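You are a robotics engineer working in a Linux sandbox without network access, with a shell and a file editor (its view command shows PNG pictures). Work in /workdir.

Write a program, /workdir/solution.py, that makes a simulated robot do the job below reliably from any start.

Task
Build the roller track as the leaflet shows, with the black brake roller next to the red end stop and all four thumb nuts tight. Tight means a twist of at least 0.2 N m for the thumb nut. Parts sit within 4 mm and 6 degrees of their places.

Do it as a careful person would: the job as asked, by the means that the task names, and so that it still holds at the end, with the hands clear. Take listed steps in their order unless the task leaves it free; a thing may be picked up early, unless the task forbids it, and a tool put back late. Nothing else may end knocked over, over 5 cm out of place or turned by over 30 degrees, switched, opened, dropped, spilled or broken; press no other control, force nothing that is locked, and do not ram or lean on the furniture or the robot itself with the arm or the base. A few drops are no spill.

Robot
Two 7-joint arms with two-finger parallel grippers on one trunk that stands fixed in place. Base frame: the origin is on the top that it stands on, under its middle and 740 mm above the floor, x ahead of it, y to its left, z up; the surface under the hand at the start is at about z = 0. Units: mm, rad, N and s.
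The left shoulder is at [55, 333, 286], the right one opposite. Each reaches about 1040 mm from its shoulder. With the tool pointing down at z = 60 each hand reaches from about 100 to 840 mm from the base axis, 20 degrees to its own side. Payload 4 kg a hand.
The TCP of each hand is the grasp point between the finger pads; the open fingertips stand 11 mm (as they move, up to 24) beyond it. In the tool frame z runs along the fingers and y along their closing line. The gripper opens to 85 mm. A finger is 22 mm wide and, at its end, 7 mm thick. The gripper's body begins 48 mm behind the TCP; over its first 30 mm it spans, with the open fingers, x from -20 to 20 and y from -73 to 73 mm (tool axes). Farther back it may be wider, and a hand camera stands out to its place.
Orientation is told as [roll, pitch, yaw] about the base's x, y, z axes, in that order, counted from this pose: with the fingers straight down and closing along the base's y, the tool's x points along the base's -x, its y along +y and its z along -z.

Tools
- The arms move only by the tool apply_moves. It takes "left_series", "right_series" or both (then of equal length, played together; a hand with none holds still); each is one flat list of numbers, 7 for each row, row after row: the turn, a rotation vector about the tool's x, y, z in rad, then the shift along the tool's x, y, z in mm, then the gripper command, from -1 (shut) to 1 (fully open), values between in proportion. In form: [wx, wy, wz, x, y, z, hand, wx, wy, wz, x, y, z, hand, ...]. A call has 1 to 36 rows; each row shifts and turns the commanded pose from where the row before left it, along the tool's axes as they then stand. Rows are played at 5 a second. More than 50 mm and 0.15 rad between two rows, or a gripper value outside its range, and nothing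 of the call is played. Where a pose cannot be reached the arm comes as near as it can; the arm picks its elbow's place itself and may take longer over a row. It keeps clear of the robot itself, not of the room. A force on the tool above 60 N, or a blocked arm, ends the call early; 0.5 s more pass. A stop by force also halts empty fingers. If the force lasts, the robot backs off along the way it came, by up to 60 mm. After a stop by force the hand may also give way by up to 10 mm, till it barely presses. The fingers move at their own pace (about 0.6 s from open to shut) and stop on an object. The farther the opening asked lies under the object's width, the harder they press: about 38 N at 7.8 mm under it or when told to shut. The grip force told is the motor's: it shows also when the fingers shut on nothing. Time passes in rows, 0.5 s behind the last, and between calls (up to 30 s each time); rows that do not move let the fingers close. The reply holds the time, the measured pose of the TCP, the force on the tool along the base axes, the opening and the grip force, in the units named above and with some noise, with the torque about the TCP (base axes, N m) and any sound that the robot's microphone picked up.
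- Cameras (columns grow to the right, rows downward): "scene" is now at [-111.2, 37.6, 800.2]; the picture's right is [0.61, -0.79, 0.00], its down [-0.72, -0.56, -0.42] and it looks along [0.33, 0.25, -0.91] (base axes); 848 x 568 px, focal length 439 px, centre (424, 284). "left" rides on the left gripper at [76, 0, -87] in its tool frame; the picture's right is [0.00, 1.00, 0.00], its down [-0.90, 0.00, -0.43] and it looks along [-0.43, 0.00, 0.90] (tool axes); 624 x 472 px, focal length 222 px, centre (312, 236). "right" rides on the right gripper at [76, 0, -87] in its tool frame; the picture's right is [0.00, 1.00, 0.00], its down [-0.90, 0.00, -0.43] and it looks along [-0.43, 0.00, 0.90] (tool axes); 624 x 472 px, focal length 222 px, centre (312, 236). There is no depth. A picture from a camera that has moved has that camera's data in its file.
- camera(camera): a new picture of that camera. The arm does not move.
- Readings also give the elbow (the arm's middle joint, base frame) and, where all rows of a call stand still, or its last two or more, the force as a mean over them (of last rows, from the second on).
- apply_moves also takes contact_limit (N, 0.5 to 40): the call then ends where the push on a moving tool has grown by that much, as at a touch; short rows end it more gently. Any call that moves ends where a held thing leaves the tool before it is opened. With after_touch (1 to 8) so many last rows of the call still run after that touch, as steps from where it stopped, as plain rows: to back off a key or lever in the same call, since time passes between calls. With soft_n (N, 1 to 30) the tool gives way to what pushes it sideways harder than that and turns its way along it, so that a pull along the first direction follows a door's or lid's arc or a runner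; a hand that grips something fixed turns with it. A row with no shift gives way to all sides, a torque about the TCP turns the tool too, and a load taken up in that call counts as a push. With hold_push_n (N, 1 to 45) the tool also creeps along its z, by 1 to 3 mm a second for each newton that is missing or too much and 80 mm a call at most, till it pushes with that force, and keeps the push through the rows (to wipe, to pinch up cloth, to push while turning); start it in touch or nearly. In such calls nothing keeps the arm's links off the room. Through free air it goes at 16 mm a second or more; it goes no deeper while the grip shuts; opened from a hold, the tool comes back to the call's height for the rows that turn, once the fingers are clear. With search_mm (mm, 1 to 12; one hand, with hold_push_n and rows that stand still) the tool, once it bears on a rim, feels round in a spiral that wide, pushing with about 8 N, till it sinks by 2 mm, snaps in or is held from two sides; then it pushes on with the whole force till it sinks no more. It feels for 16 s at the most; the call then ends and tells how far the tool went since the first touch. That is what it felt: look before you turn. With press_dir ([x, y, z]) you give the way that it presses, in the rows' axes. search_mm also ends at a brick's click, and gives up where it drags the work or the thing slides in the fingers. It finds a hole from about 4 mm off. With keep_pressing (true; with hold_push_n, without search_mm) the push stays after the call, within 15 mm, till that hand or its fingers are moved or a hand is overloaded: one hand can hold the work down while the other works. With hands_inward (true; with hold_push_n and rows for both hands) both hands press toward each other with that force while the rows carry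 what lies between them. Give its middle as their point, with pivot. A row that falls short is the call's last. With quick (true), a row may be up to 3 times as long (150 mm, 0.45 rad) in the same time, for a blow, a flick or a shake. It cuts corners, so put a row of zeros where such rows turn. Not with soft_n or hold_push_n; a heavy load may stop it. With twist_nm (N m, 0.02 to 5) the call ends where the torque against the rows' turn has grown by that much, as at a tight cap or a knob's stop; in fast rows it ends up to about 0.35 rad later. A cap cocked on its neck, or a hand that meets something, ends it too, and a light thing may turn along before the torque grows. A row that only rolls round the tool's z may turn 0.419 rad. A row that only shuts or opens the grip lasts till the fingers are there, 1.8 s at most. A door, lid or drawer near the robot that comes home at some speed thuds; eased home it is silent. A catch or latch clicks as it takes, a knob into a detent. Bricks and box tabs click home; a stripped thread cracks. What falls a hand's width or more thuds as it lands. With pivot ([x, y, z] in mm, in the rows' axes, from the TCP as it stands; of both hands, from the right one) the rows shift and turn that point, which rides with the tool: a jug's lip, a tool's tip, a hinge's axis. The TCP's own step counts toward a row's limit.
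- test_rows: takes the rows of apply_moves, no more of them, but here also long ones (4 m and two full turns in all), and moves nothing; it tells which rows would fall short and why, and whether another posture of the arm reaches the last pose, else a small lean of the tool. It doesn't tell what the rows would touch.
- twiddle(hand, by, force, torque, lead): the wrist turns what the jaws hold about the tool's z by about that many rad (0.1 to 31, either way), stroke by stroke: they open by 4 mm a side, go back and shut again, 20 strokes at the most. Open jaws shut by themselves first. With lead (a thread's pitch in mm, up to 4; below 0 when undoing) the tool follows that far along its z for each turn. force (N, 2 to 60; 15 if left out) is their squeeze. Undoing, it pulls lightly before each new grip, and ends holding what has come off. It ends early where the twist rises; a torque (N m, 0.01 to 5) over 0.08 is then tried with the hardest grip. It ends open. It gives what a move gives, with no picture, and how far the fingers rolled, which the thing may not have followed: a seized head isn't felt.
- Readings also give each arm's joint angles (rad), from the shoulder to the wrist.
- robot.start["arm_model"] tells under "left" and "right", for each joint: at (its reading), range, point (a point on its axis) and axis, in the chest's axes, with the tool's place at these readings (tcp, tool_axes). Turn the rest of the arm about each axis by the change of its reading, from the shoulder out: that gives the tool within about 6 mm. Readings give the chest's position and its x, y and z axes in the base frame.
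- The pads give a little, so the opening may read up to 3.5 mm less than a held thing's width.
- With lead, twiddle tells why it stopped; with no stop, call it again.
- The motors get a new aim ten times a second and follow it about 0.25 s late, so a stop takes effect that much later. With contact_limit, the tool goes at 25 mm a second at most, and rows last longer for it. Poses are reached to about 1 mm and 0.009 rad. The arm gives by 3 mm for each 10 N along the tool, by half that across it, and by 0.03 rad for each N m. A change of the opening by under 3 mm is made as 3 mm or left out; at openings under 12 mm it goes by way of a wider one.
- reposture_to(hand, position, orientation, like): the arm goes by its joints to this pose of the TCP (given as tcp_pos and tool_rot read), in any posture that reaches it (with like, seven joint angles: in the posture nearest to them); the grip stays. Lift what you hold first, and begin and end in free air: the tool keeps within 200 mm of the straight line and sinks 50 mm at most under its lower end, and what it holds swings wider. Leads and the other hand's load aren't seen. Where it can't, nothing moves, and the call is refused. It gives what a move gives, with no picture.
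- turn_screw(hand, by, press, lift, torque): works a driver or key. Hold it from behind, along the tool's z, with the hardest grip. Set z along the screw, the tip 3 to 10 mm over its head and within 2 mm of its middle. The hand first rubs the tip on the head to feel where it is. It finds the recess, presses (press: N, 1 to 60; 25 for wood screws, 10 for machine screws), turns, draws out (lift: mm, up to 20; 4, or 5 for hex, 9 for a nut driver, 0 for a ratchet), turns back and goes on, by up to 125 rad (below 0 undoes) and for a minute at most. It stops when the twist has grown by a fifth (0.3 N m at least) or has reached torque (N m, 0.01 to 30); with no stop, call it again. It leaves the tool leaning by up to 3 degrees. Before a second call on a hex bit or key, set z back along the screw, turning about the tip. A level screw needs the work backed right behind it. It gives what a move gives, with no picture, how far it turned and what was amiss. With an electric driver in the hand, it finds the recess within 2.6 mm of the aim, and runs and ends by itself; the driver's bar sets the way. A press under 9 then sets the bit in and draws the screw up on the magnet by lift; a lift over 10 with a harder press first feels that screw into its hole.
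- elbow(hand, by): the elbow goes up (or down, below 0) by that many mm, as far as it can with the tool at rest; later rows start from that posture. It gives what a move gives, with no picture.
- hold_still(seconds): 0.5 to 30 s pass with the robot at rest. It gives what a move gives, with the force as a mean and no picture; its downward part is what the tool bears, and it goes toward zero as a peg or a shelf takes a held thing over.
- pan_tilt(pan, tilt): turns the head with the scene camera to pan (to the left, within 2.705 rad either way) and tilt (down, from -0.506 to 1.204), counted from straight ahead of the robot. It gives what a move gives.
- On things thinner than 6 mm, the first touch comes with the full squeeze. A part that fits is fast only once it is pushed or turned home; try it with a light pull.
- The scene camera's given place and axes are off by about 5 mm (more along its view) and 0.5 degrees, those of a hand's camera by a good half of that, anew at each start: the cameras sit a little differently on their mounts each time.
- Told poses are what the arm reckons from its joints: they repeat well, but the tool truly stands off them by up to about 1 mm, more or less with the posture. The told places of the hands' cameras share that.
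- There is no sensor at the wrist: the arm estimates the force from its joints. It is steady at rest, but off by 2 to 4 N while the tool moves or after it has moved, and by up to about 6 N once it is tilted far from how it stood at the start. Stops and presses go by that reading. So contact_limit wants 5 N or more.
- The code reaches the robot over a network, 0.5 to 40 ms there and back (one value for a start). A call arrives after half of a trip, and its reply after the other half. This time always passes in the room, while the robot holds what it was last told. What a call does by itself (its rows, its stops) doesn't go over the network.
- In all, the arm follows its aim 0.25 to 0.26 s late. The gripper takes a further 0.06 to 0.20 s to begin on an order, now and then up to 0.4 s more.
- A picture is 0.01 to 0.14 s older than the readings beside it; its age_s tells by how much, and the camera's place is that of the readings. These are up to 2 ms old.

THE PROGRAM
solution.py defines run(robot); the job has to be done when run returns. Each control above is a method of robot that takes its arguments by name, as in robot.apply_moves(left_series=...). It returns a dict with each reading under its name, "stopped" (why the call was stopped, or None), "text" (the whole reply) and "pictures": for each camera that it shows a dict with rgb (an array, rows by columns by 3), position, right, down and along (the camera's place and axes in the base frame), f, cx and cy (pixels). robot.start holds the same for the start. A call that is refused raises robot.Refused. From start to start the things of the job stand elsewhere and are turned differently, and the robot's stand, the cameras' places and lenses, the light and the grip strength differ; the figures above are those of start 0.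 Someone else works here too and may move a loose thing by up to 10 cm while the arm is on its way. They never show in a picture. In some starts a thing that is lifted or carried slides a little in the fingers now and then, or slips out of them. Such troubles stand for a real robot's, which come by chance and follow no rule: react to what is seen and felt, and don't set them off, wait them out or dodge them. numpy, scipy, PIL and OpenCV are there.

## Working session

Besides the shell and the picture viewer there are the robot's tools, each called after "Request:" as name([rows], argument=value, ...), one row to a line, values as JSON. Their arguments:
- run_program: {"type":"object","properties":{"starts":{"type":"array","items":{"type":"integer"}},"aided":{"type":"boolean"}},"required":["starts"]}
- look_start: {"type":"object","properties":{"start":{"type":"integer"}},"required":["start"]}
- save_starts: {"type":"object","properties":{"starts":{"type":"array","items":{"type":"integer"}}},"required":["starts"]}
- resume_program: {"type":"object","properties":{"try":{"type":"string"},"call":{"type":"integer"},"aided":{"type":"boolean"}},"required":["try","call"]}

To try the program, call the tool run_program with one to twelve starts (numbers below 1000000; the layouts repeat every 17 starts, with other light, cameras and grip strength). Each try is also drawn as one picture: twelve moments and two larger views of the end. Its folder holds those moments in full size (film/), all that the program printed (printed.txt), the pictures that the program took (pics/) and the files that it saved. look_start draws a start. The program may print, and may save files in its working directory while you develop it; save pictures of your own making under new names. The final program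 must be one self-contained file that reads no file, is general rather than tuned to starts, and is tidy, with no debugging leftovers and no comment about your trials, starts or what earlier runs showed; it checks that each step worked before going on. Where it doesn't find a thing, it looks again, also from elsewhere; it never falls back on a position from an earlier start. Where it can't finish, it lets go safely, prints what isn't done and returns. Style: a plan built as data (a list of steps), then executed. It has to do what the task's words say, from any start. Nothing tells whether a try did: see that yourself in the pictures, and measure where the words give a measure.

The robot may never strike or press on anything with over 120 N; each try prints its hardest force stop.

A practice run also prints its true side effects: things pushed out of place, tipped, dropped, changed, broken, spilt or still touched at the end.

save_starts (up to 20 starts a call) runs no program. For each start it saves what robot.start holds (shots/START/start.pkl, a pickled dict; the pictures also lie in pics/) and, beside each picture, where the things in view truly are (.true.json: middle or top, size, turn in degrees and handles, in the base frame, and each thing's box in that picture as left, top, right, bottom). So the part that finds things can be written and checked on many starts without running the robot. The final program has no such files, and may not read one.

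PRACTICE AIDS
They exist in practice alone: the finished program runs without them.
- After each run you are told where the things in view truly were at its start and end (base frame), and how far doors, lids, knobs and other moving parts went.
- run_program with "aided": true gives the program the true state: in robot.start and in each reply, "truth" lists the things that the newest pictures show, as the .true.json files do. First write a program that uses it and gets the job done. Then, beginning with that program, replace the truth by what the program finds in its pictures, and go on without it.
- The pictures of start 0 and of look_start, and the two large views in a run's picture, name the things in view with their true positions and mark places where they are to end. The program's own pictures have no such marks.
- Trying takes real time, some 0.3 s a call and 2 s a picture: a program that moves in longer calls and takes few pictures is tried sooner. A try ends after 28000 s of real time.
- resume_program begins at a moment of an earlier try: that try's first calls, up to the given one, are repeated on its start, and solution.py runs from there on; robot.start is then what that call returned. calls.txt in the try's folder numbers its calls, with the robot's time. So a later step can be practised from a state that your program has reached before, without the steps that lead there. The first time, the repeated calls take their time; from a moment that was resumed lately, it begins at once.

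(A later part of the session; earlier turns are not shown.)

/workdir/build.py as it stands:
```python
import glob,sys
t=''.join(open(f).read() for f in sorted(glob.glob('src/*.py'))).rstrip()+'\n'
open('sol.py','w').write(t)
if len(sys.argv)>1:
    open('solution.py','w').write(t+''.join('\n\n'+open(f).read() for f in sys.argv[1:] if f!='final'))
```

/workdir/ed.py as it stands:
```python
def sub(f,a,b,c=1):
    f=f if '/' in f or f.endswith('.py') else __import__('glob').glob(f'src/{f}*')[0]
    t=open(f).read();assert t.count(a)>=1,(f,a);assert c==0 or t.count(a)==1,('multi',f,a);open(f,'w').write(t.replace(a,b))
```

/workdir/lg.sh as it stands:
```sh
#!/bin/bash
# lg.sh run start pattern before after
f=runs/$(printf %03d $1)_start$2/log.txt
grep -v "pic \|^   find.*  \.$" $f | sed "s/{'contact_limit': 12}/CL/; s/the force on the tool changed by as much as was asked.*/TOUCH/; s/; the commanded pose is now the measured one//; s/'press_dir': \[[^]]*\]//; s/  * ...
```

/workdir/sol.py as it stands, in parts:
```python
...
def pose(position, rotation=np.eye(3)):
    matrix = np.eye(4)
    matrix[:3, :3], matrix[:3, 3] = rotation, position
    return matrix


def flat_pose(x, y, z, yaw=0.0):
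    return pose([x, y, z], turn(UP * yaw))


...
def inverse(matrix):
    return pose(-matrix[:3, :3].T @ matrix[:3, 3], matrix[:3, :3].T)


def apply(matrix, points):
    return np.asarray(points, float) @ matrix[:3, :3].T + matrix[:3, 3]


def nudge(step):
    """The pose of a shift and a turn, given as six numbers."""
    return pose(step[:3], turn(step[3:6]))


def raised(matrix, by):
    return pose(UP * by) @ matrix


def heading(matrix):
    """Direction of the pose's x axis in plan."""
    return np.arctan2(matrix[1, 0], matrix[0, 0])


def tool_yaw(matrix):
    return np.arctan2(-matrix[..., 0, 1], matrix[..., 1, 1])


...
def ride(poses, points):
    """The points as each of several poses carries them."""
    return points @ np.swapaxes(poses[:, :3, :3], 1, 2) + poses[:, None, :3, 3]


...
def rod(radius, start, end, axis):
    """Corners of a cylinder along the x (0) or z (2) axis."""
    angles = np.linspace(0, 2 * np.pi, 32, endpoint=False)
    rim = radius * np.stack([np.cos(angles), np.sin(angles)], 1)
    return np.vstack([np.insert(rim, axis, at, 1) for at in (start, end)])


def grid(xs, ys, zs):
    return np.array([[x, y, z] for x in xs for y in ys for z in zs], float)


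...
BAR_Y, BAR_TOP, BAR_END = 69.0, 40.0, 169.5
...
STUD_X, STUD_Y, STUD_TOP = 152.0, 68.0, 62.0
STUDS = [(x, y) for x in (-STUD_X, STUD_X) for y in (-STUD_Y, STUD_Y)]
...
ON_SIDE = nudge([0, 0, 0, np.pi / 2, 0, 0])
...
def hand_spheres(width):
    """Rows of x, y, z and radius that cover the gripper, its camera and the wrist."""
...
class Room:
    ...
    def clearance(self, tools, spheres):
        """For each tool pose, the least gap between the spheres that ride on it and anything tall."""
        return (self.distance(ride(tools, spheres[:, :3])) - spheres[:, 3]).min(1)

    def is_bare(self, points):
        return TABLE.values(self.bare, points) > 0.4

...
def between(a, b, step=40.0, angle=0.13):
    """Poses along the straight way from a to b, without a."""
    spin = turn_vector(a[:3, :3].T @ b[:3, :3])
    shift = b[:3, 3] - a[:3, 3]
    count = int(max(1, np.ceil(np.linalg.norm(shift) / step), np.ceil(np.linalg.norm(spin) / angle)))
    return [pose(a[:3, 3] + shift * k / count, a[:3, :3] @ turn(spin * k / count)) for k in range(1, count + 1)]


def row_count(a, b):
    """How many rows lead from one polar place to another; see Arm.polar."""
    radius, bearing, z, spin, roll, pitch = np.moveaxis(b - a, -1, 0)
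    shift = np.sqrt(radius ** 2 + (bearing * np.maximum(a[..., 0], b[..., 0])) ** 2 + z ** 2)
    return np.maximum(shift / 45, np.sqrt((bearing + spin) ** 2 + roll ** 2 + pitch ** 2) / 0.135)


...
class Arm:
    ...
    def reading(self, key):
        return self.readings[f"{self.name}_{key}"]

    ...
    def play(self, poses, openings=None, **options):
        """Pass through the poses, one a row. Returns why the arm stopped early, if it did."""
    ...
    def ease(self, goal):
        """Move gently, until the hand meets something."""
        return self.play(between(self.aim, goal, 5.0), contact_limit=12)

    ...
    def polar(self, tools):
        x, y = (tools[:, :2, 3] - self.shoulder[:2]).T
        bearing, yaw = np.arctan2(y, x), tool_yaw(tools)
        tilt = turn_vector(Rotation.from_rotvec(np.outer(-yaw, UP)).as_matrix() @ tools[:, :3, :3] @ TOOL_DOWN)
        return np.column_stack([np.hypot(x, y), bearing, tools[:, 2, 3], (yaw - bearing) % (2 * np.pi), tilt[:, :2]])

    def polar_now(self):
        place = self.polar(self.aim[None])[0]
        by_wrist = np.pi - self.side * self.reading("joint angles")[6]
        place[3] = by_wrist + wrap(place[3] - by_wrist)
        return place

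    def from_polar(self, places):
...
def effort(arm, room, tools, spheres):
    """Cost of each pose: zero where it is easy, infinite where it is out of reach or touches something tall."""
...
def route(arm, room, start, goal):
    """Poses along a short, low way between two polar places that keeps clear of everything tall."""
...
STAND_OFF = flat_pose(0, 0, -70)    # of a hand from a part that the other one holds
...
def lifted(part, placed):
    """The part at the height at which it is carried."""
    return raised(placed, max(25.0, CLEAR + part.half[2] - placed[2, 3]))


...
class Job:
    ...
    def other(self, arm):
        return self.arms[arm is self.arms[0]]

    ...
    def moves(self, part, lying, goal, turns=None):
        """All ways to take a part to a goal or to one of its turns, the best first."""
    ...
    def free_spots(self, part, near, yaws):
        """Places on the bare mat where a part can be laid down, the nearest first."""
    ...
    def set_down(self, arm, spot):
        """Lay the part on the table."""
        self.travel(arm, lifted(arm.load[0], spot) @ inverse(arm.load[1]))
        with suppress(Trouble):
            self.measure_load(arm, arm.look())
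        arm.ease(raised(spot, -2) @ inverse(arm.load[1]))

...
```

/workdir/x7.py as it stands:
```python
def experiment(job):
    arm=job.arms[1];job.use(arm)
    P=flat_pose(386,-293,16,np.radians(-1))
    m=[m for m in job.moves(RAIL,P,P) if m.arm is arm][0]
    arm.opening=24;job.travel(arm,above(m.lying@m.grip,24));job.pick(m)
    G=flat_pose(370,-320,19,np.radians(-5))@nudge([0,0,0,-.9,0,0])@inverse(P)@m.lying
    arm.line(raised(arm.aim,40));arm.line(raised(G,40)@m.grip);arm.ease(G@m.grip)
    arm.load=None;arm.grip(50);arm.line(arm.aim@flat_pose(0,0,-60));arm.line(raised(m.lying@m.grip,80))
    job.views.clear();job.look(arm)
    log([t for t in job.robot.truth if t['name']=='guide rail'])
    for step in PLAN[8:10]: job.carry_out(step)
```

View /workdir/runs/026_start16/film.png

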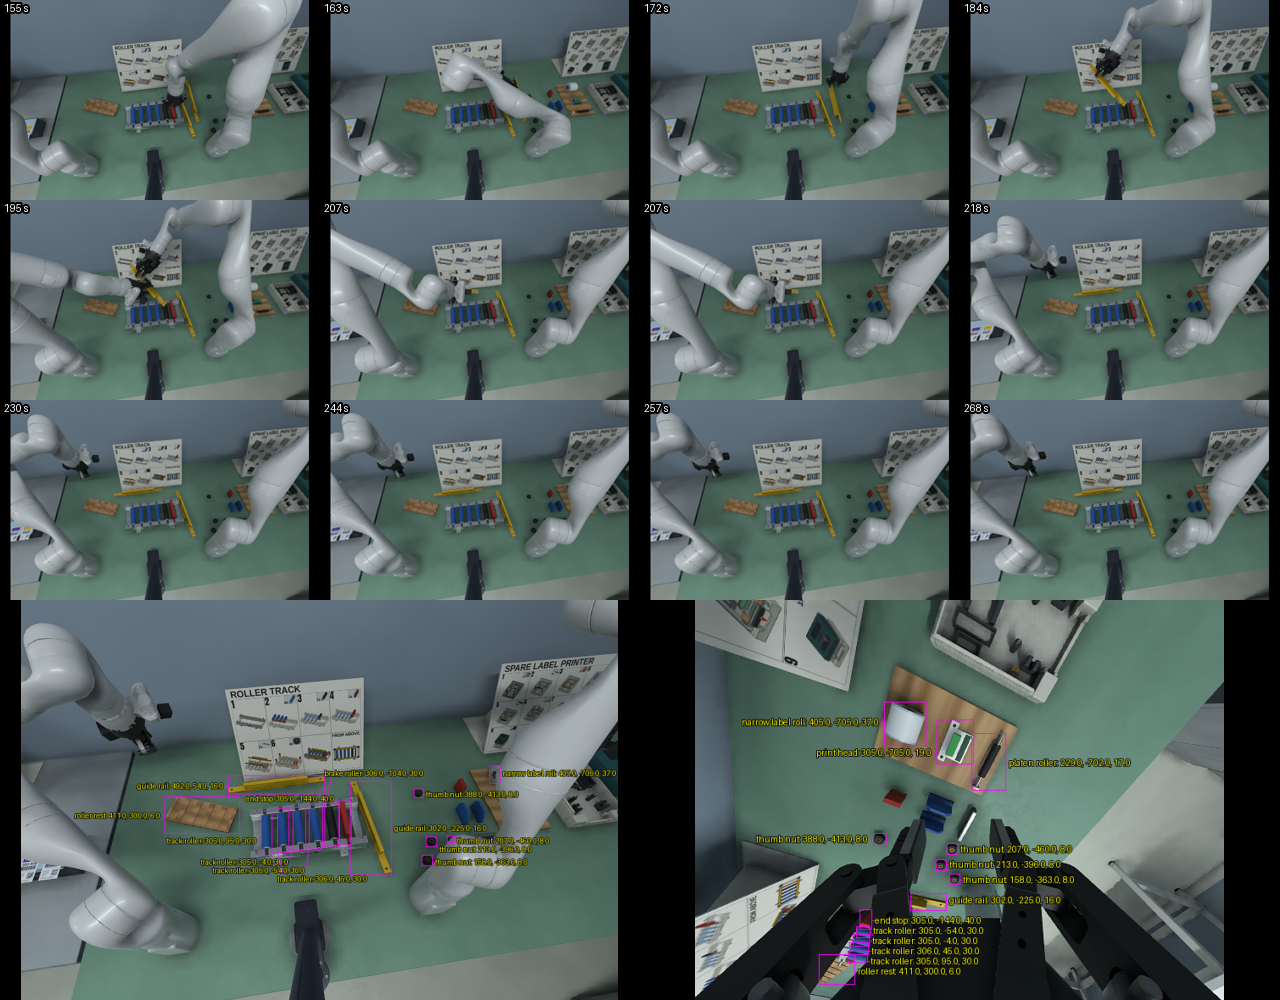

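```bash
cd /workdir && cat > _e.py <<'E'
from ed import sub
sub('60','''        for x, z, yaw in product((320, 250, 390), (220, 300), (0, 0.5, -0.5, np.pi, np.pi + 0.5, np.pi - 0.5)):
            meeting = flat_pose(x, 0, z, yaw) @ nudge([0, 0, 0, -np.pi / 4, 0, 0])
            for move in self.moves(part, lying, meeting):
                far_end = flat_pose(0, 0, 0, np.pi * (move.grip[0, 3] < 0))
                taking = ON_SIDE @ far_end @ part.upright.grip(part.offsets[0], 0)
                tools = np.array([meeting @ taking, meeting @ taking @ STAND_OFF])
                cost = effort(self.other(move.arm), self.room, tools, hand_spheres(part.opening)).max()
                if move.arm.side * np.cos(yaw) > 0 and np.isfinite(cost):
                    moves.append(replace(move, cost=move.cost + cost, taking=taking))
''','''        for x, z, yaw, swing in product((270, 330, 390), (140, 200, 280), (0, np.pi), (0, -0.4, 0.4)):
            meeting = flat_pose(x, 0, z, yaw + swing) @ nudge([0, 0, 0, -np.pi / 4, 0, 0])
            for move in self.moves(part, lying, meeting):
                far_end = flat_pose(0, 0, 0, np.pi * (move.grip[0, 3] < 0))
                taking = ON_SIDE @ far_end @ part.upright.grip(part.offsets[0], 0)
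                cost = sum(effort(arm, self.room, meeting @ grip @ [np.eye(4), STAND_OFF], hand_spheres(part.opening))
                           for arm, grip in ((move.arm, move.grip), (self.other(move.arm), taking))).max()
                if move.arm.side * np.cos(yaw) > 0 and np.isfinite(cost):
                    moves.append(replace(move, cost=move.cost + 5 * cost, taking=taking))
''')
sub('60','''        """Go to a pose. Where the robot is in its own way, step aside and go on from there."""''','''        """Go to a pose. Where the robot is in its own way, unwind the arm or step aside, and go on from there."""''')
sub('60','''            steps = np.array([pose(shift) @ arm.aim for shift in rod(60, 0, 25, 2)])
            arm.ease(steps[np.minimum(arm.leeway(steps), self.room.clearance(steps, arm.spheres) / 20).argmax()])
''','''            steps = np.array([pose(shift) @ arm.aim for shift in rod(60, 0, 25, 2)])
            arm.ease(steps[np.minimum(arm.leeway(steps), self.room.clearance(steps, arm.spheres) / 20).argmax()])
            if np.abs(arm.reading("joint angles"))[[0, 2, 4]].max() > 2.3:
                arm.unwind()
''')
sub('60','''Where the robot is in its own way, unwind the arm or step aside, and go on from there.''','''Where the robot is in its own way, step aside, unwind the arm and go on from there.''')
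sub('50','''    def leeway(self, tools):''','''    def unwind(self):
        """Bring the joints back to their usual posture, high over the table."""
        self.play(between(self.aim, raised(self.aim, max(0, 380 - self.aim[2, 3]))))
        bearing = self.polar_now()[1]
        tool = self.from_polar([[380, bearing, 400, np.pi, 0, 0]])[0]
        self.readings.update(self.robot.reposture_to(
            hand=self.name, position=tool[:3, 3].tolist(), orientation=[0.0, 0.0, float(tool_yaw(tool))],
            like=[float(-self.side * bearing), 0.3, 0.0, 1.3, 0.0, 1.5, 0.0]))
        self.aim = self.tool

    def leeway(self, tools):''')
sub('60','''            for spot in islice(self.free_spots(part, placed[:3, 3], heading(placed) + np.array([0, 0.8, -0.8])), 200):
                tools = np.array([spot, lifted(part, spot)]) @ inverse(hold)
                if effort(arm, self.room, tools, arm.spheres).max() < 1:
                    with suppress(Trouble):
                        self.set_down(arm, spot)
                    break
''','''            spots = islice(self.free_spots(part, placed[:3, 3], heading(placed) + np.array([0, 0.8, -0.8, 1.6])), 300)
            easy = (spot for spot in spots
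                    if effort(arm, self.room, [spot, lifted(part, spot)] @ inverse(hold), arm.spheres).max() < 1)
            for spot in islice(easy, 0, 15, 5):
                with suppress(Trouble, self.robot.Refused):
                    self.set_down(arm, spot)
                    break
''')
E
python3 _e.py; python3 res.py 15 16 8 x7.py
```

```text
resume at call 120
```

Request:
resume_program(try="015_start16", call=120, aided=true)

```text
start 16: the program ran to its end; ended at 333 s after 143 calls; force stops 0; side effects: track rail1 is still touched; picture: runs/027_start16/film.png
truly, at the start (base frame, mm): track roller middle [440.0, 378.0, 22.0], turned 70.0 degrees; track roller middle [425.0, 338.0, 22.0], turned 70.0 degrees; track roller middle [396.0, 257.0, 22.0], turned 70.0 degrees; track roller middle [381.0, 217.0, 22.0], turned 70.0 degrees; brake roller middle [412.0, 303.0, 22.0], turned 70.0 degrees; end stop middle [542.0, -380.0, 26.0], turned -85.0 degrees; guide rail middle [302.0, -225.0, 16.0], turned -174.0 degrees; guide rail middle [387.0, -293.0, 16.0], turned -1.0 degrees; thumb nut middle [158.0, -363.0, 8.0], turned -101.0 degrees; thumb nut middle [207.0, -460.0, 8.0], turned 120.0 degrees; thumb nut middle [213.0, -396.0, 8.0], turned 89.0 degrees; thumb nut middle [388.0, -413.0, 8.0], turned 38.0 degrees; leaflet middle [611.0, -45.0, 133.0], turned -89.0 degrees; roller rest middle [411.0, 300.0, 6.0], turned -110.0 degrees
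truly, at the end (base frame, mm): track roller middle [305.0, -4.0, 30.0], turned 90.0 degrees; track roller middle [305.0, -54.0, 30.0], turned 90.0 degrees; track roller middle [306.0, 45.0, 30.0], turned 90.0 degrees; track roller middle [305.0, 95.0, 30.0], turned 90.0 degrees; brake roller middle [306.0, -104.0, 30.0], turned 90.0 degrees; end stop middle [305.0, -144.0, 40.0], turned -90.0 degrees; guide rail middle [373.0, -29.0, 56.0], turned -90.0 degrees; guide rail middle [391.0, -2.0, 199.0], turned -158.0 degrees; thumb nut middle [158.0, -363.0, 8.0], turned -101.0 degrees; thumb nut middle [207.0, -460.0, 8.0], turned 120.0 degrees; thumb nut middle [213.0, -396.0, 8.0], turned 89.0 degrees; thumb nut middle [388.0, -413.0, 8.0], turned 38.0 degrees; leaflet middle [611.0, -45.0, 133.0], turned -89.0 degrees; roller rest middle [411.0, 300.0, 6.0], turned -110.0 degrees
fit guide rail 1: the fingers came down on something
fit guide rail 2: row 27 steps farther than a row can; nothing moved
fit guide rail 2: row 1 steps farther than a row can; nothing moved
fit guide rail 2: row 1 steps farther than a row can; nothing moved
fit guide rail 2: row 1 steps farther than a row can; nothing moved
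fit guide rail 2: row 1 steps farther than a row can; nothing moved
fit guide rail 2: row 1 steps farther than a row can; nothing moved
```

```bash
cd /workdir && W=260 ./lg.sh 27 16 "== 8" 0 48; grep "^==\|END\|seated" runs/027_start16/log.txt
```

```text
== 8 fit guide rail 1 call 13 t=169.9 cpu=1
 find guide rail 0.68 FALLEN0 [ 369.2 -303. 9.1 176.9 -0. ] err [-1.8 1. 0.1] -0.1; 0.57 [ 299.6 -223.5 15.9 5.6 -0. ] err [-2.4 1.5 -0.1] -0.4 .
 choose right -0.09 [ 299.6 -223.5 15.9 -174.4 0. ] lean -0.0 off -30 relay False
 [15 r 5 t=173.3] [ 329.6 -220.8 110.1] w 24.4 0.1 F [-0.5 -1.3 -0.8] Tz 0.12 q [0.8 0.3 0.5 0. ] 
 [17 r 4 t=174.6] [ 340.4 -330.6 125.7] w 24.4 0.2 F [ 1.3 1.5 -1.2] Tz -0.09 q [0.4 0.3 0.5 0.4] 
 [19 r 4 t=176.1] [ 329.4 -220.1 109.8] w 24.4 0.1 F [ 0.1 -1.7 1.1] Tz -0.04 q [0.8 0.3 0.5 0. ] 
 find guide rail 0.91 [ 300.3 -225.1 17.6 6. 0. ] err [-1.7 -0.1 1.6] -0.0; 0.58 FALLEN0 [ 378.9 -306.2 11.9 -3.1 -0. ] err [ 7.9 -2.2 2.9] -0.1 .
 choose right -1.34 [ 300.3 -225.1 17.6 -174. -0. ] lean -0.0 off -55 relay False
 [21 r 2 t=177.9] [ 355.5 -219.8 109.7] w 24.4 0.0 F [-1.8 1.3 -0.7] Tz 0.02 q [0.7 0.4 0.5 0.1] 
 [23 r 4 t=179.3] [ 366.7 -328.9 125.5] w 24.4 0.1 F [0.1 0.4 0.8] Tz -0.08 q [0.4 0.3 0.5 0.4] 
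 [25 r 4 t=180.6] [ 354.9 -219.7 110.5] w 24.4 0.1 F [-0.7 0.9 -1.1] Tz -0.02 q [0.7 0.4 0.5 0. ] 
 find guide rail 0.86 [ 300.6 -225. 17.5 6. 0. ] err [-1.4 -0. 1.5] -0.0; 0.47 FALLEN0 [ 411.6 -307.9 11.9 -3.2 -0. ] err [40.6 -3.9 2.9] -0.2 .
 choose right -1.20 [ 300.6 -225. 17.5 -174. -0. ] lean -0.0 off -55 relay False
 [27 r 2 t=182.3] [ 355.9 -219.5 69.9] w 24.4 0.1 F [-1.2 0.9 0.4] Tz 0.17 q [0.7 0.5 0.4 0.1] 
 [28 r 7 t=183.7] CL [ 355.9 -219.3 63. ] w 24.4 0.1 F [-1.2 -0.3 0.3] Tz 0.11 q [0.6 0.5 0.4 0.2] stopped in row 4 (right hand): TOUCH
 [29 r 2 t=185.2] [ 356. -219.2 63.2] w 24.0 0.0 F [-0.1 1.2 -1.2] Tz 0.09 q [0.6 0.5 0.4 0.2] 
 [30 r 6 t=186.3] CL [ 355.5 -218.6 63.4] w 24.4 0.0 F [-1.6 0.2 -0.2] Tz 0.16 q [0.6 0.5 0.4 0.2] stopped in row 3 (right hand): TOUCH
 [31 r 2 t=187.6] [ 355.6 -219.4 63.3] w 24.4 0.1 F [-0.4 1. -2. ] Tz 0.21 q [0.6 0.5 0.4 0.2] 
 [32 r 6 t=188.6] CL [ 355.5 -219.7 62.9] w 24.0 0.2 F [-1.8 -0.1 -0.6] Tz 0.08 q [0.6 0.5 0.4 0.2] stopped in row 3 (right hand): TOUCH
 [33 r 2 t=190.0] [ 355.6 -219.6 63. ] w 24.0 0.0 F [-1. 0.9 -1.3] Tz -0.02 q [0.6 0.5 0.4 0.2] 
PRINT fit guide rail 1: the fingers came down on something
 [34 r 1 t=190.9] [ 355.6 -219.6 63. ] w 34.0 0.0 F [-0.9 0.5 -1.2] Tz -0.02 q [0.6 0.5 0.4 0.2] 
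 [35 r 3 t=192.0] [ 355.3 -219.8 109.7] w 34.4 0.0 F [-0.6 -0.1 -0.9] Tz -0.13 q [0.7 0.4 0.5 0.1] 
 find guide rail 0.88 [ 300.6 -225.3 16.1 6. 0. ] err [-1.4 -0.3 0.1] -0.0; 0.68 FALLEN0 [ 410.1 -309.9 9. -2.9 0. ] err [39.1 -5.9 0. ] 0.1 .
 choose right -1.24 [ 300.6 -225.3 16.1 -174. -0. ] lean -0.0 off -30 relay False
 [38 r 2 t=194.8] [ 330.7 -221.6 110.4] w 24.4 0.0 F [ 0. -1. -2.6] Tz -0.05 q [0.8 0.3 0.5 0. ] 
 [40 r 4 t=196.2] [ 341.1 -331.3 125.5] w 24.0 0.0 F [-0.3 1.3 -2. ] Tz 0.03 q [0.4 0.3 0.5 0.4] 
 [42 r 4 t=197.6] [ 330.7 -220.9 110.1] w 24.0 0.0 F [ 0. 0.2 -0.6] Tz -0.16 q [ 0.8 0.3 0.5 -0. ] 
 find guide rail 0.91 [ 300.2 -225.3 17.7 6. 0. ] err [-1.8 -0.3 1.7] -0.0; 0.61 FALLEN0 [ 388.2 -306.9 11.8 -3.2 -0. ] err [17.2 -2.9 2.8] -0.2 .
 choose right -1.32 [ 300.2 -225.3 17.7 -174. -0. ] lean -0.0 off -30 relay False
 [44 r 2 t=199.6] [ 330.4 -221.8 70. ] w 24.0 0.0 F [-1. 0.6 -0.8] Tz 0.12 q [0.7 0.4 0.4 0.1] 
 [45 r 7 t=201.6] CL [ 330.5 -222.1 38.5] w 24.0 0.1 F [-0.2 -0.1 -0.8] Tz 0.14 q [0.6 0.5 0.3 0.2] 
 [46 r 1 t=202.7] [ 330.5 -222. 38.4] w 12.0 31.0 F [-0.1 0.1 -1. ] Tz 0.14 q [0.6 0.5 0.3 0.2] 
 measure_load [-30.6 0. 20.7 -0. -2.7 -2.7] change [ 0. -0.1 -2.7] err [-1.9 -0.2 1.6] -0.1
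 [48 r 17 t=206.6] [349.3 2.3 122. ] w 12.0 31.0 F [-2. -1.1 -3.7] Tz 0.03 q [0.9 0.5 0. 0.7] 
 measure_load [-30.6 -0.1 21.3 0. -11.9 -1.4] change [ 0. -0.6 -9.1] err [-0.9 -1.4 0.8] -0.3
 seat_in [ 1.2 -0.5 0.3 0. 0. -1.8]
 [50 r 1 t=207.4] [374.1 1.2 106.4] w 12.0 30.8 F [-1.2 0.2 -2.6] Tz -0.03 q [0.8 0.6 0.1 0.8] 
 [51 r 3 t=208.5] [372.1 -0.5 107. ] w 12.0 30.8 F [-0.3 1.6 -2.9] Tz 0.11 q [0.8 0.6 0.1 0.8] 
 [52 r 3 t=209.6] [372.9 0.4 107.1] w 12.0 30.3 F [ 0.4 3. -1.5] Tz 0.11 q [0.8 0.6 0.1 0.8] 
 [53 r 3 t=210.7] [372.1 -0.2 106.9] w 12.0 31.0 F [-1.1 1.9 -2.1] Tz 0.06 q [0.8 0.6 0.1 0.8] 
 [54 r 3 t=211.8] [372.6 1.1 106.6] w 12.0 30.5 F [-1.3 0.8 -1.7] Tz 0.14 q [0.8 0.6 0.1 0.8] 
 [55 r 3 t=212.9] [373.1 -0.7 106.7] w 12.0 30.1 F [-1.9 1.6 -2.5] Tz -0.01 q [0.8 0.6 0.1 0.8] 
 [56 r 3 t=214.1] [372.8 1. 107.4] w 12.0 31.4 F [-1.1 0. -3.1] Tz 0.0 q [0.8 0.6 0. 0.8] 
 [57 r 5 t=215.6] CL [373. -0. 86.3] w 12.0 30.5 F [-0.8 -2.4 0. ] Tz 0.25 q [0.8 0.6 0. 0.8] 
 [58 r 1 t=216.3] CL [372.7 -0. 86.2] w 12.0 30.4 F [-2.1 -3.7 1. ] Tz 0.17 q [0.8 0.6 0. 0.8] 
 [59 r 3 t=217.4] CL [372.8 -0. 86.2] w 12.0 30.8 F [-1.6 -3.5 2.3] Tz 0.04 q [0.8 0.6 0. 0.8] stopped in row 3 (right hand): TOUCH
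 [60 r 4 t=218.7] {'hold_push_n': 8, } [373.3 0.1 86.1] w 12.0 30.7 F [-4. -5.3 7.3] Tz 0.17 q [0.8 0.6 0. 0.8] 
 [61 r 4 t=226.5] {'hold_push_n': 8, , 'search_mm': 4} [371.3 -1. 78.1] w 12.0 31.3 F [0.1 0.1 2.8] Tz -0.08 q [0.8 0.6 0. 0.8] the right tool went since the first touch: [-2.0, -0.8, -8.0] | stopped in row 4 (right hand): it sank and bears again, or is held f
== 8 fit guide rail 1 call 13 t=169.9 cpu=1
   seated fit guide rail 1 [ 1.4 -1.   0.4  0.   0.4 -0. ] err [-0.9 -1.5  0.4] 0.0
== 9 fit guide rail 2 call 67 t=230.9 cpu=7
END 132 327.1
```

```bash
cd /workdir && cat > _e.py <<'E'
from ed import sub
sub('60','''        return poses + route(arm, self.room, start, arm.polar(goal[None])[0]) + [goal]
''','''        poses += route(arm, self.room, start, arm.polar(goal[None])[0]) + [goal]
        return [tool for a, b in zip([arm.aim] + poses, poses) for tool in between(a, b, 49, 0.148)]
''')
sub('60','''        links = ride(tools, grid((-12, 0, 12), (-half - 28, -half - 14, half + 14, half + 28), [tip - 46]))
        studs = apply(self.frame, [[*stud, STUD_TOP] for stud in STUDS])
        near_stud = np.linalg.norm(links[:, :, None, :2] - studs[:, :2], axis=3).min(2) < 12
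        return (beside & ~self.room.is_bare(pads)).mean(1) + (near_stud & (links[..., 2] < STUD_TOP + 5)).any(1)
''','''        x, y, z = np.abs(apply(inverse(self.frame), pads)).T
        on_bar = (x < BAR_END + 4) & (np.abs(y - BAR_Y) < 14) & (z < BAR_TOP)
        links = grid((-12, 0, 12), (-half - 28, -half - 14, half + 14, half + 28), [tip - 46])
        x, y, z = np.abs(ride(inverse(self.frame) @ tools, links)).T
        on_stud = (np.hypot(x - STUD_X, y - STUD_Y) < 12) & (z < STUD_TOP + 5)
        return (beside & ~self.room.is_bare(pads)).mean(1) + 1.5 * on_bar.any(0) + on_stud.any(0)
''')
E
python3 _e.py; python3 res.py 15 16 8 x7.py
```

```text
resume at call 120
```

Request:
resume_program(try="015_start16", call=120, aided=true)

```text
start 16: the program ran to its end; ended at 308 s after 109 calls; force stops 0; side effects: none; picture: runs/028_start16/film.png
truly, at the start (base frame, mm): track roller middle [440.0, 378.0, 22.0], turned 70.0 degrees; track roller middle [425.0, 338.0, 22.0], turned 70.0 degrees; track roller middle [396.0, 257.0, 22.0], turned 70.0 degrees; track roller middle [381.0, 217.0, 22.0], turned 70.0 degrees; brake roller middle [412.0, 303.0, 22.0], turned 70.0 degrees; end stop middle [542.0, -380.0, 26.0], turned -85.0 degrees; guide rail middle [302.0, -225.0, 16.0], turned -174.0 degrees; guide rail middle [387.0, -293.0, 16.0], turned -1.0 degrees; thumb nut middle [158.0, -363.0, 8.0], turned -101.0 degrees; thumb nut middle [207.0, -460.0, 8.0], turned 120.0 degrees; thumb nut middle [213.0, -396.0, 8.0], turned 89.0 degrees; thumb nut middle [388.0, -413.0, 8.0], turned 38.0 degrees; leaflet middle [611.0, -45.0, 133.0], turned -89.0 degrees; roller rest middle [411.0, 300.0, 6.0], turned -110.0 degrees
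truly, at the end (base frame, mm): track roller middle [305.0, -4.0, 30.0], turned 90.0 degrees; track roller middle [305.0, -54.0, 30.0], turned 90.0 degrees; track roller middle [306.0, 45.0, 30.0], turned 90.0 degrees; track roller middle [305.0, 95.0, 30.0], turned 90.0 degrees; brake roller middle [306.0, -104.0, 30.0], turned 90.0 degrees; end stop middle [305.0, -144.0, 40.0], turned -90.0 degrees; guide rail middle [373.0, -31.0, 56.0], turned -90.0 degrees; guide rail middle [238.0, -29.0, 56.0], turned -90.0 degrees; thumb nut middle [158.0, -363.0, 8.0], turned -101.0 degrees; thumb nut middle [207.0, -460.0, 8.0], turned 120.0 degrees; thumb nut middle [213.0, -396.0, 8.0], turned 89.0 degrees; thumb nut middle [388.0, -413.0, 8.0], turned 38.0 degrees; purple route label middle [266.0, 717.0, 75.0], turned -90.0 degrees; label dispenser middle [301.0, 778.0, 38.0], turned -90.0 degrees; roller rest middle [411.0, 300.0, 6.0], turned -110.0 degrees; leaflet middle [611.0, -45.0, 133.0], turned -89.0 degrees
```

```bash
cd /workdir && W=200 ./lg.sh 28 16 "choose FALLEN" 0 40; grep "^==\|END\|seated" runs/028_start16/log.txt
```

```text
 choose FALLEN0 right 1.17 [ 385.9 -307.5 12. -3.8 -0. ] lean -0.2 off 52 relay False
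 [43 r 14 t=213.1] [ 437.3 -311.1 108.4] w 46.4 0.1 F [-1.8 1.7 -2.6] Tz -0.07 q [0.4 0.4 0.5 0.3] 
 [45 r 4 t=214.4] [ 428.8 -421.1 123.5] w 46.4 0.1 F [-1.5 0.7 -0.2] Tz -0.07 q [0. 0.3 0.4 0.6] 
 [47 r 4 t=215.8] [ 436.9 -311. 107.7] w 46.4 0.0 F [-1.8 0.2 -0.3] Tz 0.02 q [0.4 0.4 0.5 0.3] 
 find guide rail 0.53 FALLEN0 [ 370.4 -303.4 9.5 176.6 -0. ] err [-1.6 1.6 0.5] 0.6 .
 [48 r 13 t=222.2] [ 291.7 -690.8 310.6] w 46.4 0.1 F [-1.2 -0.4 -0.3] Tz 0.08 q [-0.3 0.4 1. 0.2] 
 choose FALLEN0 left 1.83 [ 370.4 -303.4 9.5 176.6 -0. ] lean 0.4 off -48 relay False
 [51 l 28 t=228.5] [ 418.4 -306.5 109.2] w 46.4 0.1 F [ 2.4 1. -0.6] Tz 0.04 q [ 1.3 1.1 0.1 -1.2] 
 [53 l 4 t=229.8] [ 424.5 -196.4 124.6] w 46.4 0.1 F [ 1.1 -1.3 -0.6] Tz 0.15 q [ 1.2 0.8 0.2 -1.2] 
 [55 l 4 t=231.3] [ 417.9 -306.4 109. ] w 46.4 0.1 F [1.5 2. 0.3] Tz 0.01 q [ 1.3 1.1 0.2 -1.2] 
 find guide rail 0.64 FALLEN0 [ 371.7 -303.7 10.6 176.4 -0. ] err [-0.3 1.3 1.6] 0.4 .
 choose FALLEN0 left 0.35 [ 371.7 -303.7 10.6 176.4 -0. ] lean 0.4 off -48 relay False
 [58 l 2 t=234.8] [ 420.2 -307.2 60.3] w 46.4 0.0 F [ 3. 0.3 -0.4] Tz 0.06 q [ 1.3 1.1 0.2 -1.3] 
 [59 l 7 t=236.7] CL [ 419.8 -307.1 27.5] w 46.4 0.1 F [ 3.1 -0.6 -0.5] Tz 0.14 q [ 1.3 1.2 0.2 -1.3] 
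 [60 l 1 t=237.8] [ 419.7 -306.9 29. ] w 32.5 30.8 F [4. 0.5 1.1] Tz 0.11 q [ 1.3 1.2 0.2 -1.3] 
 measure_load [ -51.4 -0.6 -1.7 -1.9 -398.1 8.7] change [-0.1 0.1 1.9] err [-0.2 -0.2 0.7] 0.7
 [62 l 28 t=244.0] [280.8 -6.2 213.3] w 32.5 31.8 F [-1.6 4.3 -1.1] Tz 0.43 q [0.9 0.3 0.7 0.6] 
 measure_load [ -51.3 -1.1 -0.9 -3.6 -396.2 13.3] change [-0.4 -0.8 1.9] err [ 0.1 -0.4 0.2] -0.3
 [64 r 19 t=249.1] [405.6 -37.8 263.8] w 36.4 0.1 F [ 0.2 -0.2 -1.6] Tz 0.02 q [0.4 0.5 0.2 0.6] 
 [65 r 15 t=252.6] CL [385.5 7.5 213.8] w 36.4 0.2 F [ 1. 0.6 -0.9] Tz 0.24 q [0.4 0.5 0.2 0.7] 
 [66 r 1 t=253.7] [385.5 7.5 213.7] w 12.4 30.2 F [ 1.8 1.2 -1.3] Tz 0.29 q [0.4 0.5 0.2 0.7] 
 [67 l 1 t=254.8] [281. -6.4 213.7] w 46.4 0.1 F [-1.7 3.1 -0.3] Tz 0.45 q [0.9 0.3 0.6 0.6] 
 [68 l 3 t=255.9] [287.9 46.3 258.3] w 46.4 0.1 F [-1.1 2.6 0.8] Tz 0.33 q [0.8 0.2 0.7 0.4] 
 [69 l 21 t=260.8] [292.1 692.2 308.9] w 46.4 0.1 F [4.2 0.7 0.1] Tz 0.05 q [-0.2 0.5 1.3 -0.7] 
 [70 r 10 t=263.9] [240.9 299.5 122.9] w 12.0 30.8 F [0. 1.7 0.6] Tz 0.02 q [1.4 1. 0.3 0. ] right hand out of reach, approached as far as the arm can: row 9 (row 9: the arm would meet the other arm; 
 measure_load [ -55.1 -0.1 20.7 -8.9 0.1 -3141.4] change [-0.1 -0.2 -5.6] err [-0. -1.4 -1.9] 0.0
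 [72 r 18 t=268.8] CL [235.1 303.3 35. ] w 12.0 30.6 F [ 0.6 -0.3 1.5] Tz 0.1 q [1.4 1.1 0.3 0. ] 
 [73 r 1 t=269.5] CL [235.4 303.8 34.9] w 12.0 31.1 F [-0.7 -0.4 2.9] Tz 0.1 q [1.4 1.1 0.3 0. ] 
 [74 r 1 t=270.6] [235.2 303.1 33.9] w 34.4 0.0 F [-0.9 0.3 -0.3] Tz 0.02 q [1.4 1.1 0.3 0. ] 
 [75 r 4 t=274.5] [234.7 303.5 109.5] w 34.4 0.1 F [ 0.6 -0.5 -1.4] Tz 0.0 q [ 1. 1.2 -0.9 -0.4] 
 find guide rail 0.81 [214.9 252.8 16.1 68.5 0. ] err [-0.1 -1.2 0.1] -0.5 .
 test right hand would fall short: row 1, 3 (row 1: the arm would meet the other arm; short by 13.0 mm and 0.0 rad; another posture of the arm reaches the last pose)
 test right hand would fall short: row 1, 3 (row 1: the arm would meet the other arm; short by 27.0 mm and 0.0 rad; another posture of the arm reaches the last pose)
 choose right -0.57 [ 214.9 252.8 16.1 -111.5 -0. ] lean 0.4 off -48 relay False
 [80 r 5 t=276.6] [231.4 297.9 110.3] w 24.4 0.3 F [-1. -0.3 1. ] Tz -0.11 q [ 0.9 0.9 -0.8 -0.9] 
 [82 r 4 t=277.9] [333.7 257.4 125.8] w 24.4 0.0 F [-0.5 3.1 0.2] Tz -0.05 q [ 0.7 0.9 -0.9 -0.7] 
 [84 r 4 t=279.3] [231.5 297.3 109.8] w 24.4 0.0 F [-2.3 1. -1.2] Tz -0.11 q [ 0.9 0.9 -0.8 -0.9] 
 find guide rail 0.67 [218.9 263. 16.7 68.5 0. ] err [3.9 9. 0.7] -0.5 .
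 test right hand would fall short: row 1, 3 (row 1: the arm would meet the other arm; short by 4.0 mm and 0.07 rad; another posture of the arm reaches the last pose)
 test right hand would fall short: row 1, 3 (row 1: the arm would meet the other arm; short by 12.0 mm and 0.105 rad; another posture of the arm reaches the last pose)
 choose right -0.09 [ 218.9 263. 16.7 -111.5 -0. ] lean 0.4 off -48 relay False
== 8 fit guide rail 1 call 13 t=169.6 cpu=1
   seated fit guide rail 1 [ 2.7 -0.7  0.5 -0.   0.7 -5.5] err [-0.7 -0.8  0.5] -0.3
== 9 fit guide rail 2 call 40 t=207.1 cpu=4
   seated fit guide rail 2 [ 1.3  0.2  0.9 -0.  -0.4 -0.1] err [-0.7 -1.4  0.9] 0.0
END 109 307.5
```

```bash
cd /workdir && cat > _e.py <<'E'
from ed import sub
sub('60','''            spots = islice(self.free_spots(part, placed[:3, 3], heading(placed) + np.array([0, 0.8, -0.8, 1.6])), 300)
            easy = (spot for spot in spots
                    if effort(arm, self.room, [spot, lifted(part, spot)] @ inverse(hold), arm.spheres).max() < 1)
            for spot in islice(easy, 0, 15, 5):
                with suppress(Trouble, self.robot.Refused):
                    self.set_down(arm, spot)
                    break
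''','''            spots = list(islice(self.free_spots(part, placed[:3, 3], heading(placed) + np.array([0, -0.8, 0.8, 1.6])), 400))
            costs = [effort(arm, self.room, [spot, lifted(part, spot)] @ inverse(hold), arm.spheres).max()
                     + row_count(arm.polar_now(), arm.polar([spot] @ inverse(hold))[0]) / 30 for spot in spots]
            for index in np.argsort(costs)[:np.isfinite(costs).sum()][:15:5]:
                with suppress(Trouble, self.robot.Refused):
                    self.set_down(arm, spots[index])
                    break
''')
E
python3 _e.py; python3 build.py dev.py; python3 mock.py | grep -c "TROUBLE\|NONE"; rm -rf src_028; cp -r src src_028
```

```text
0
```

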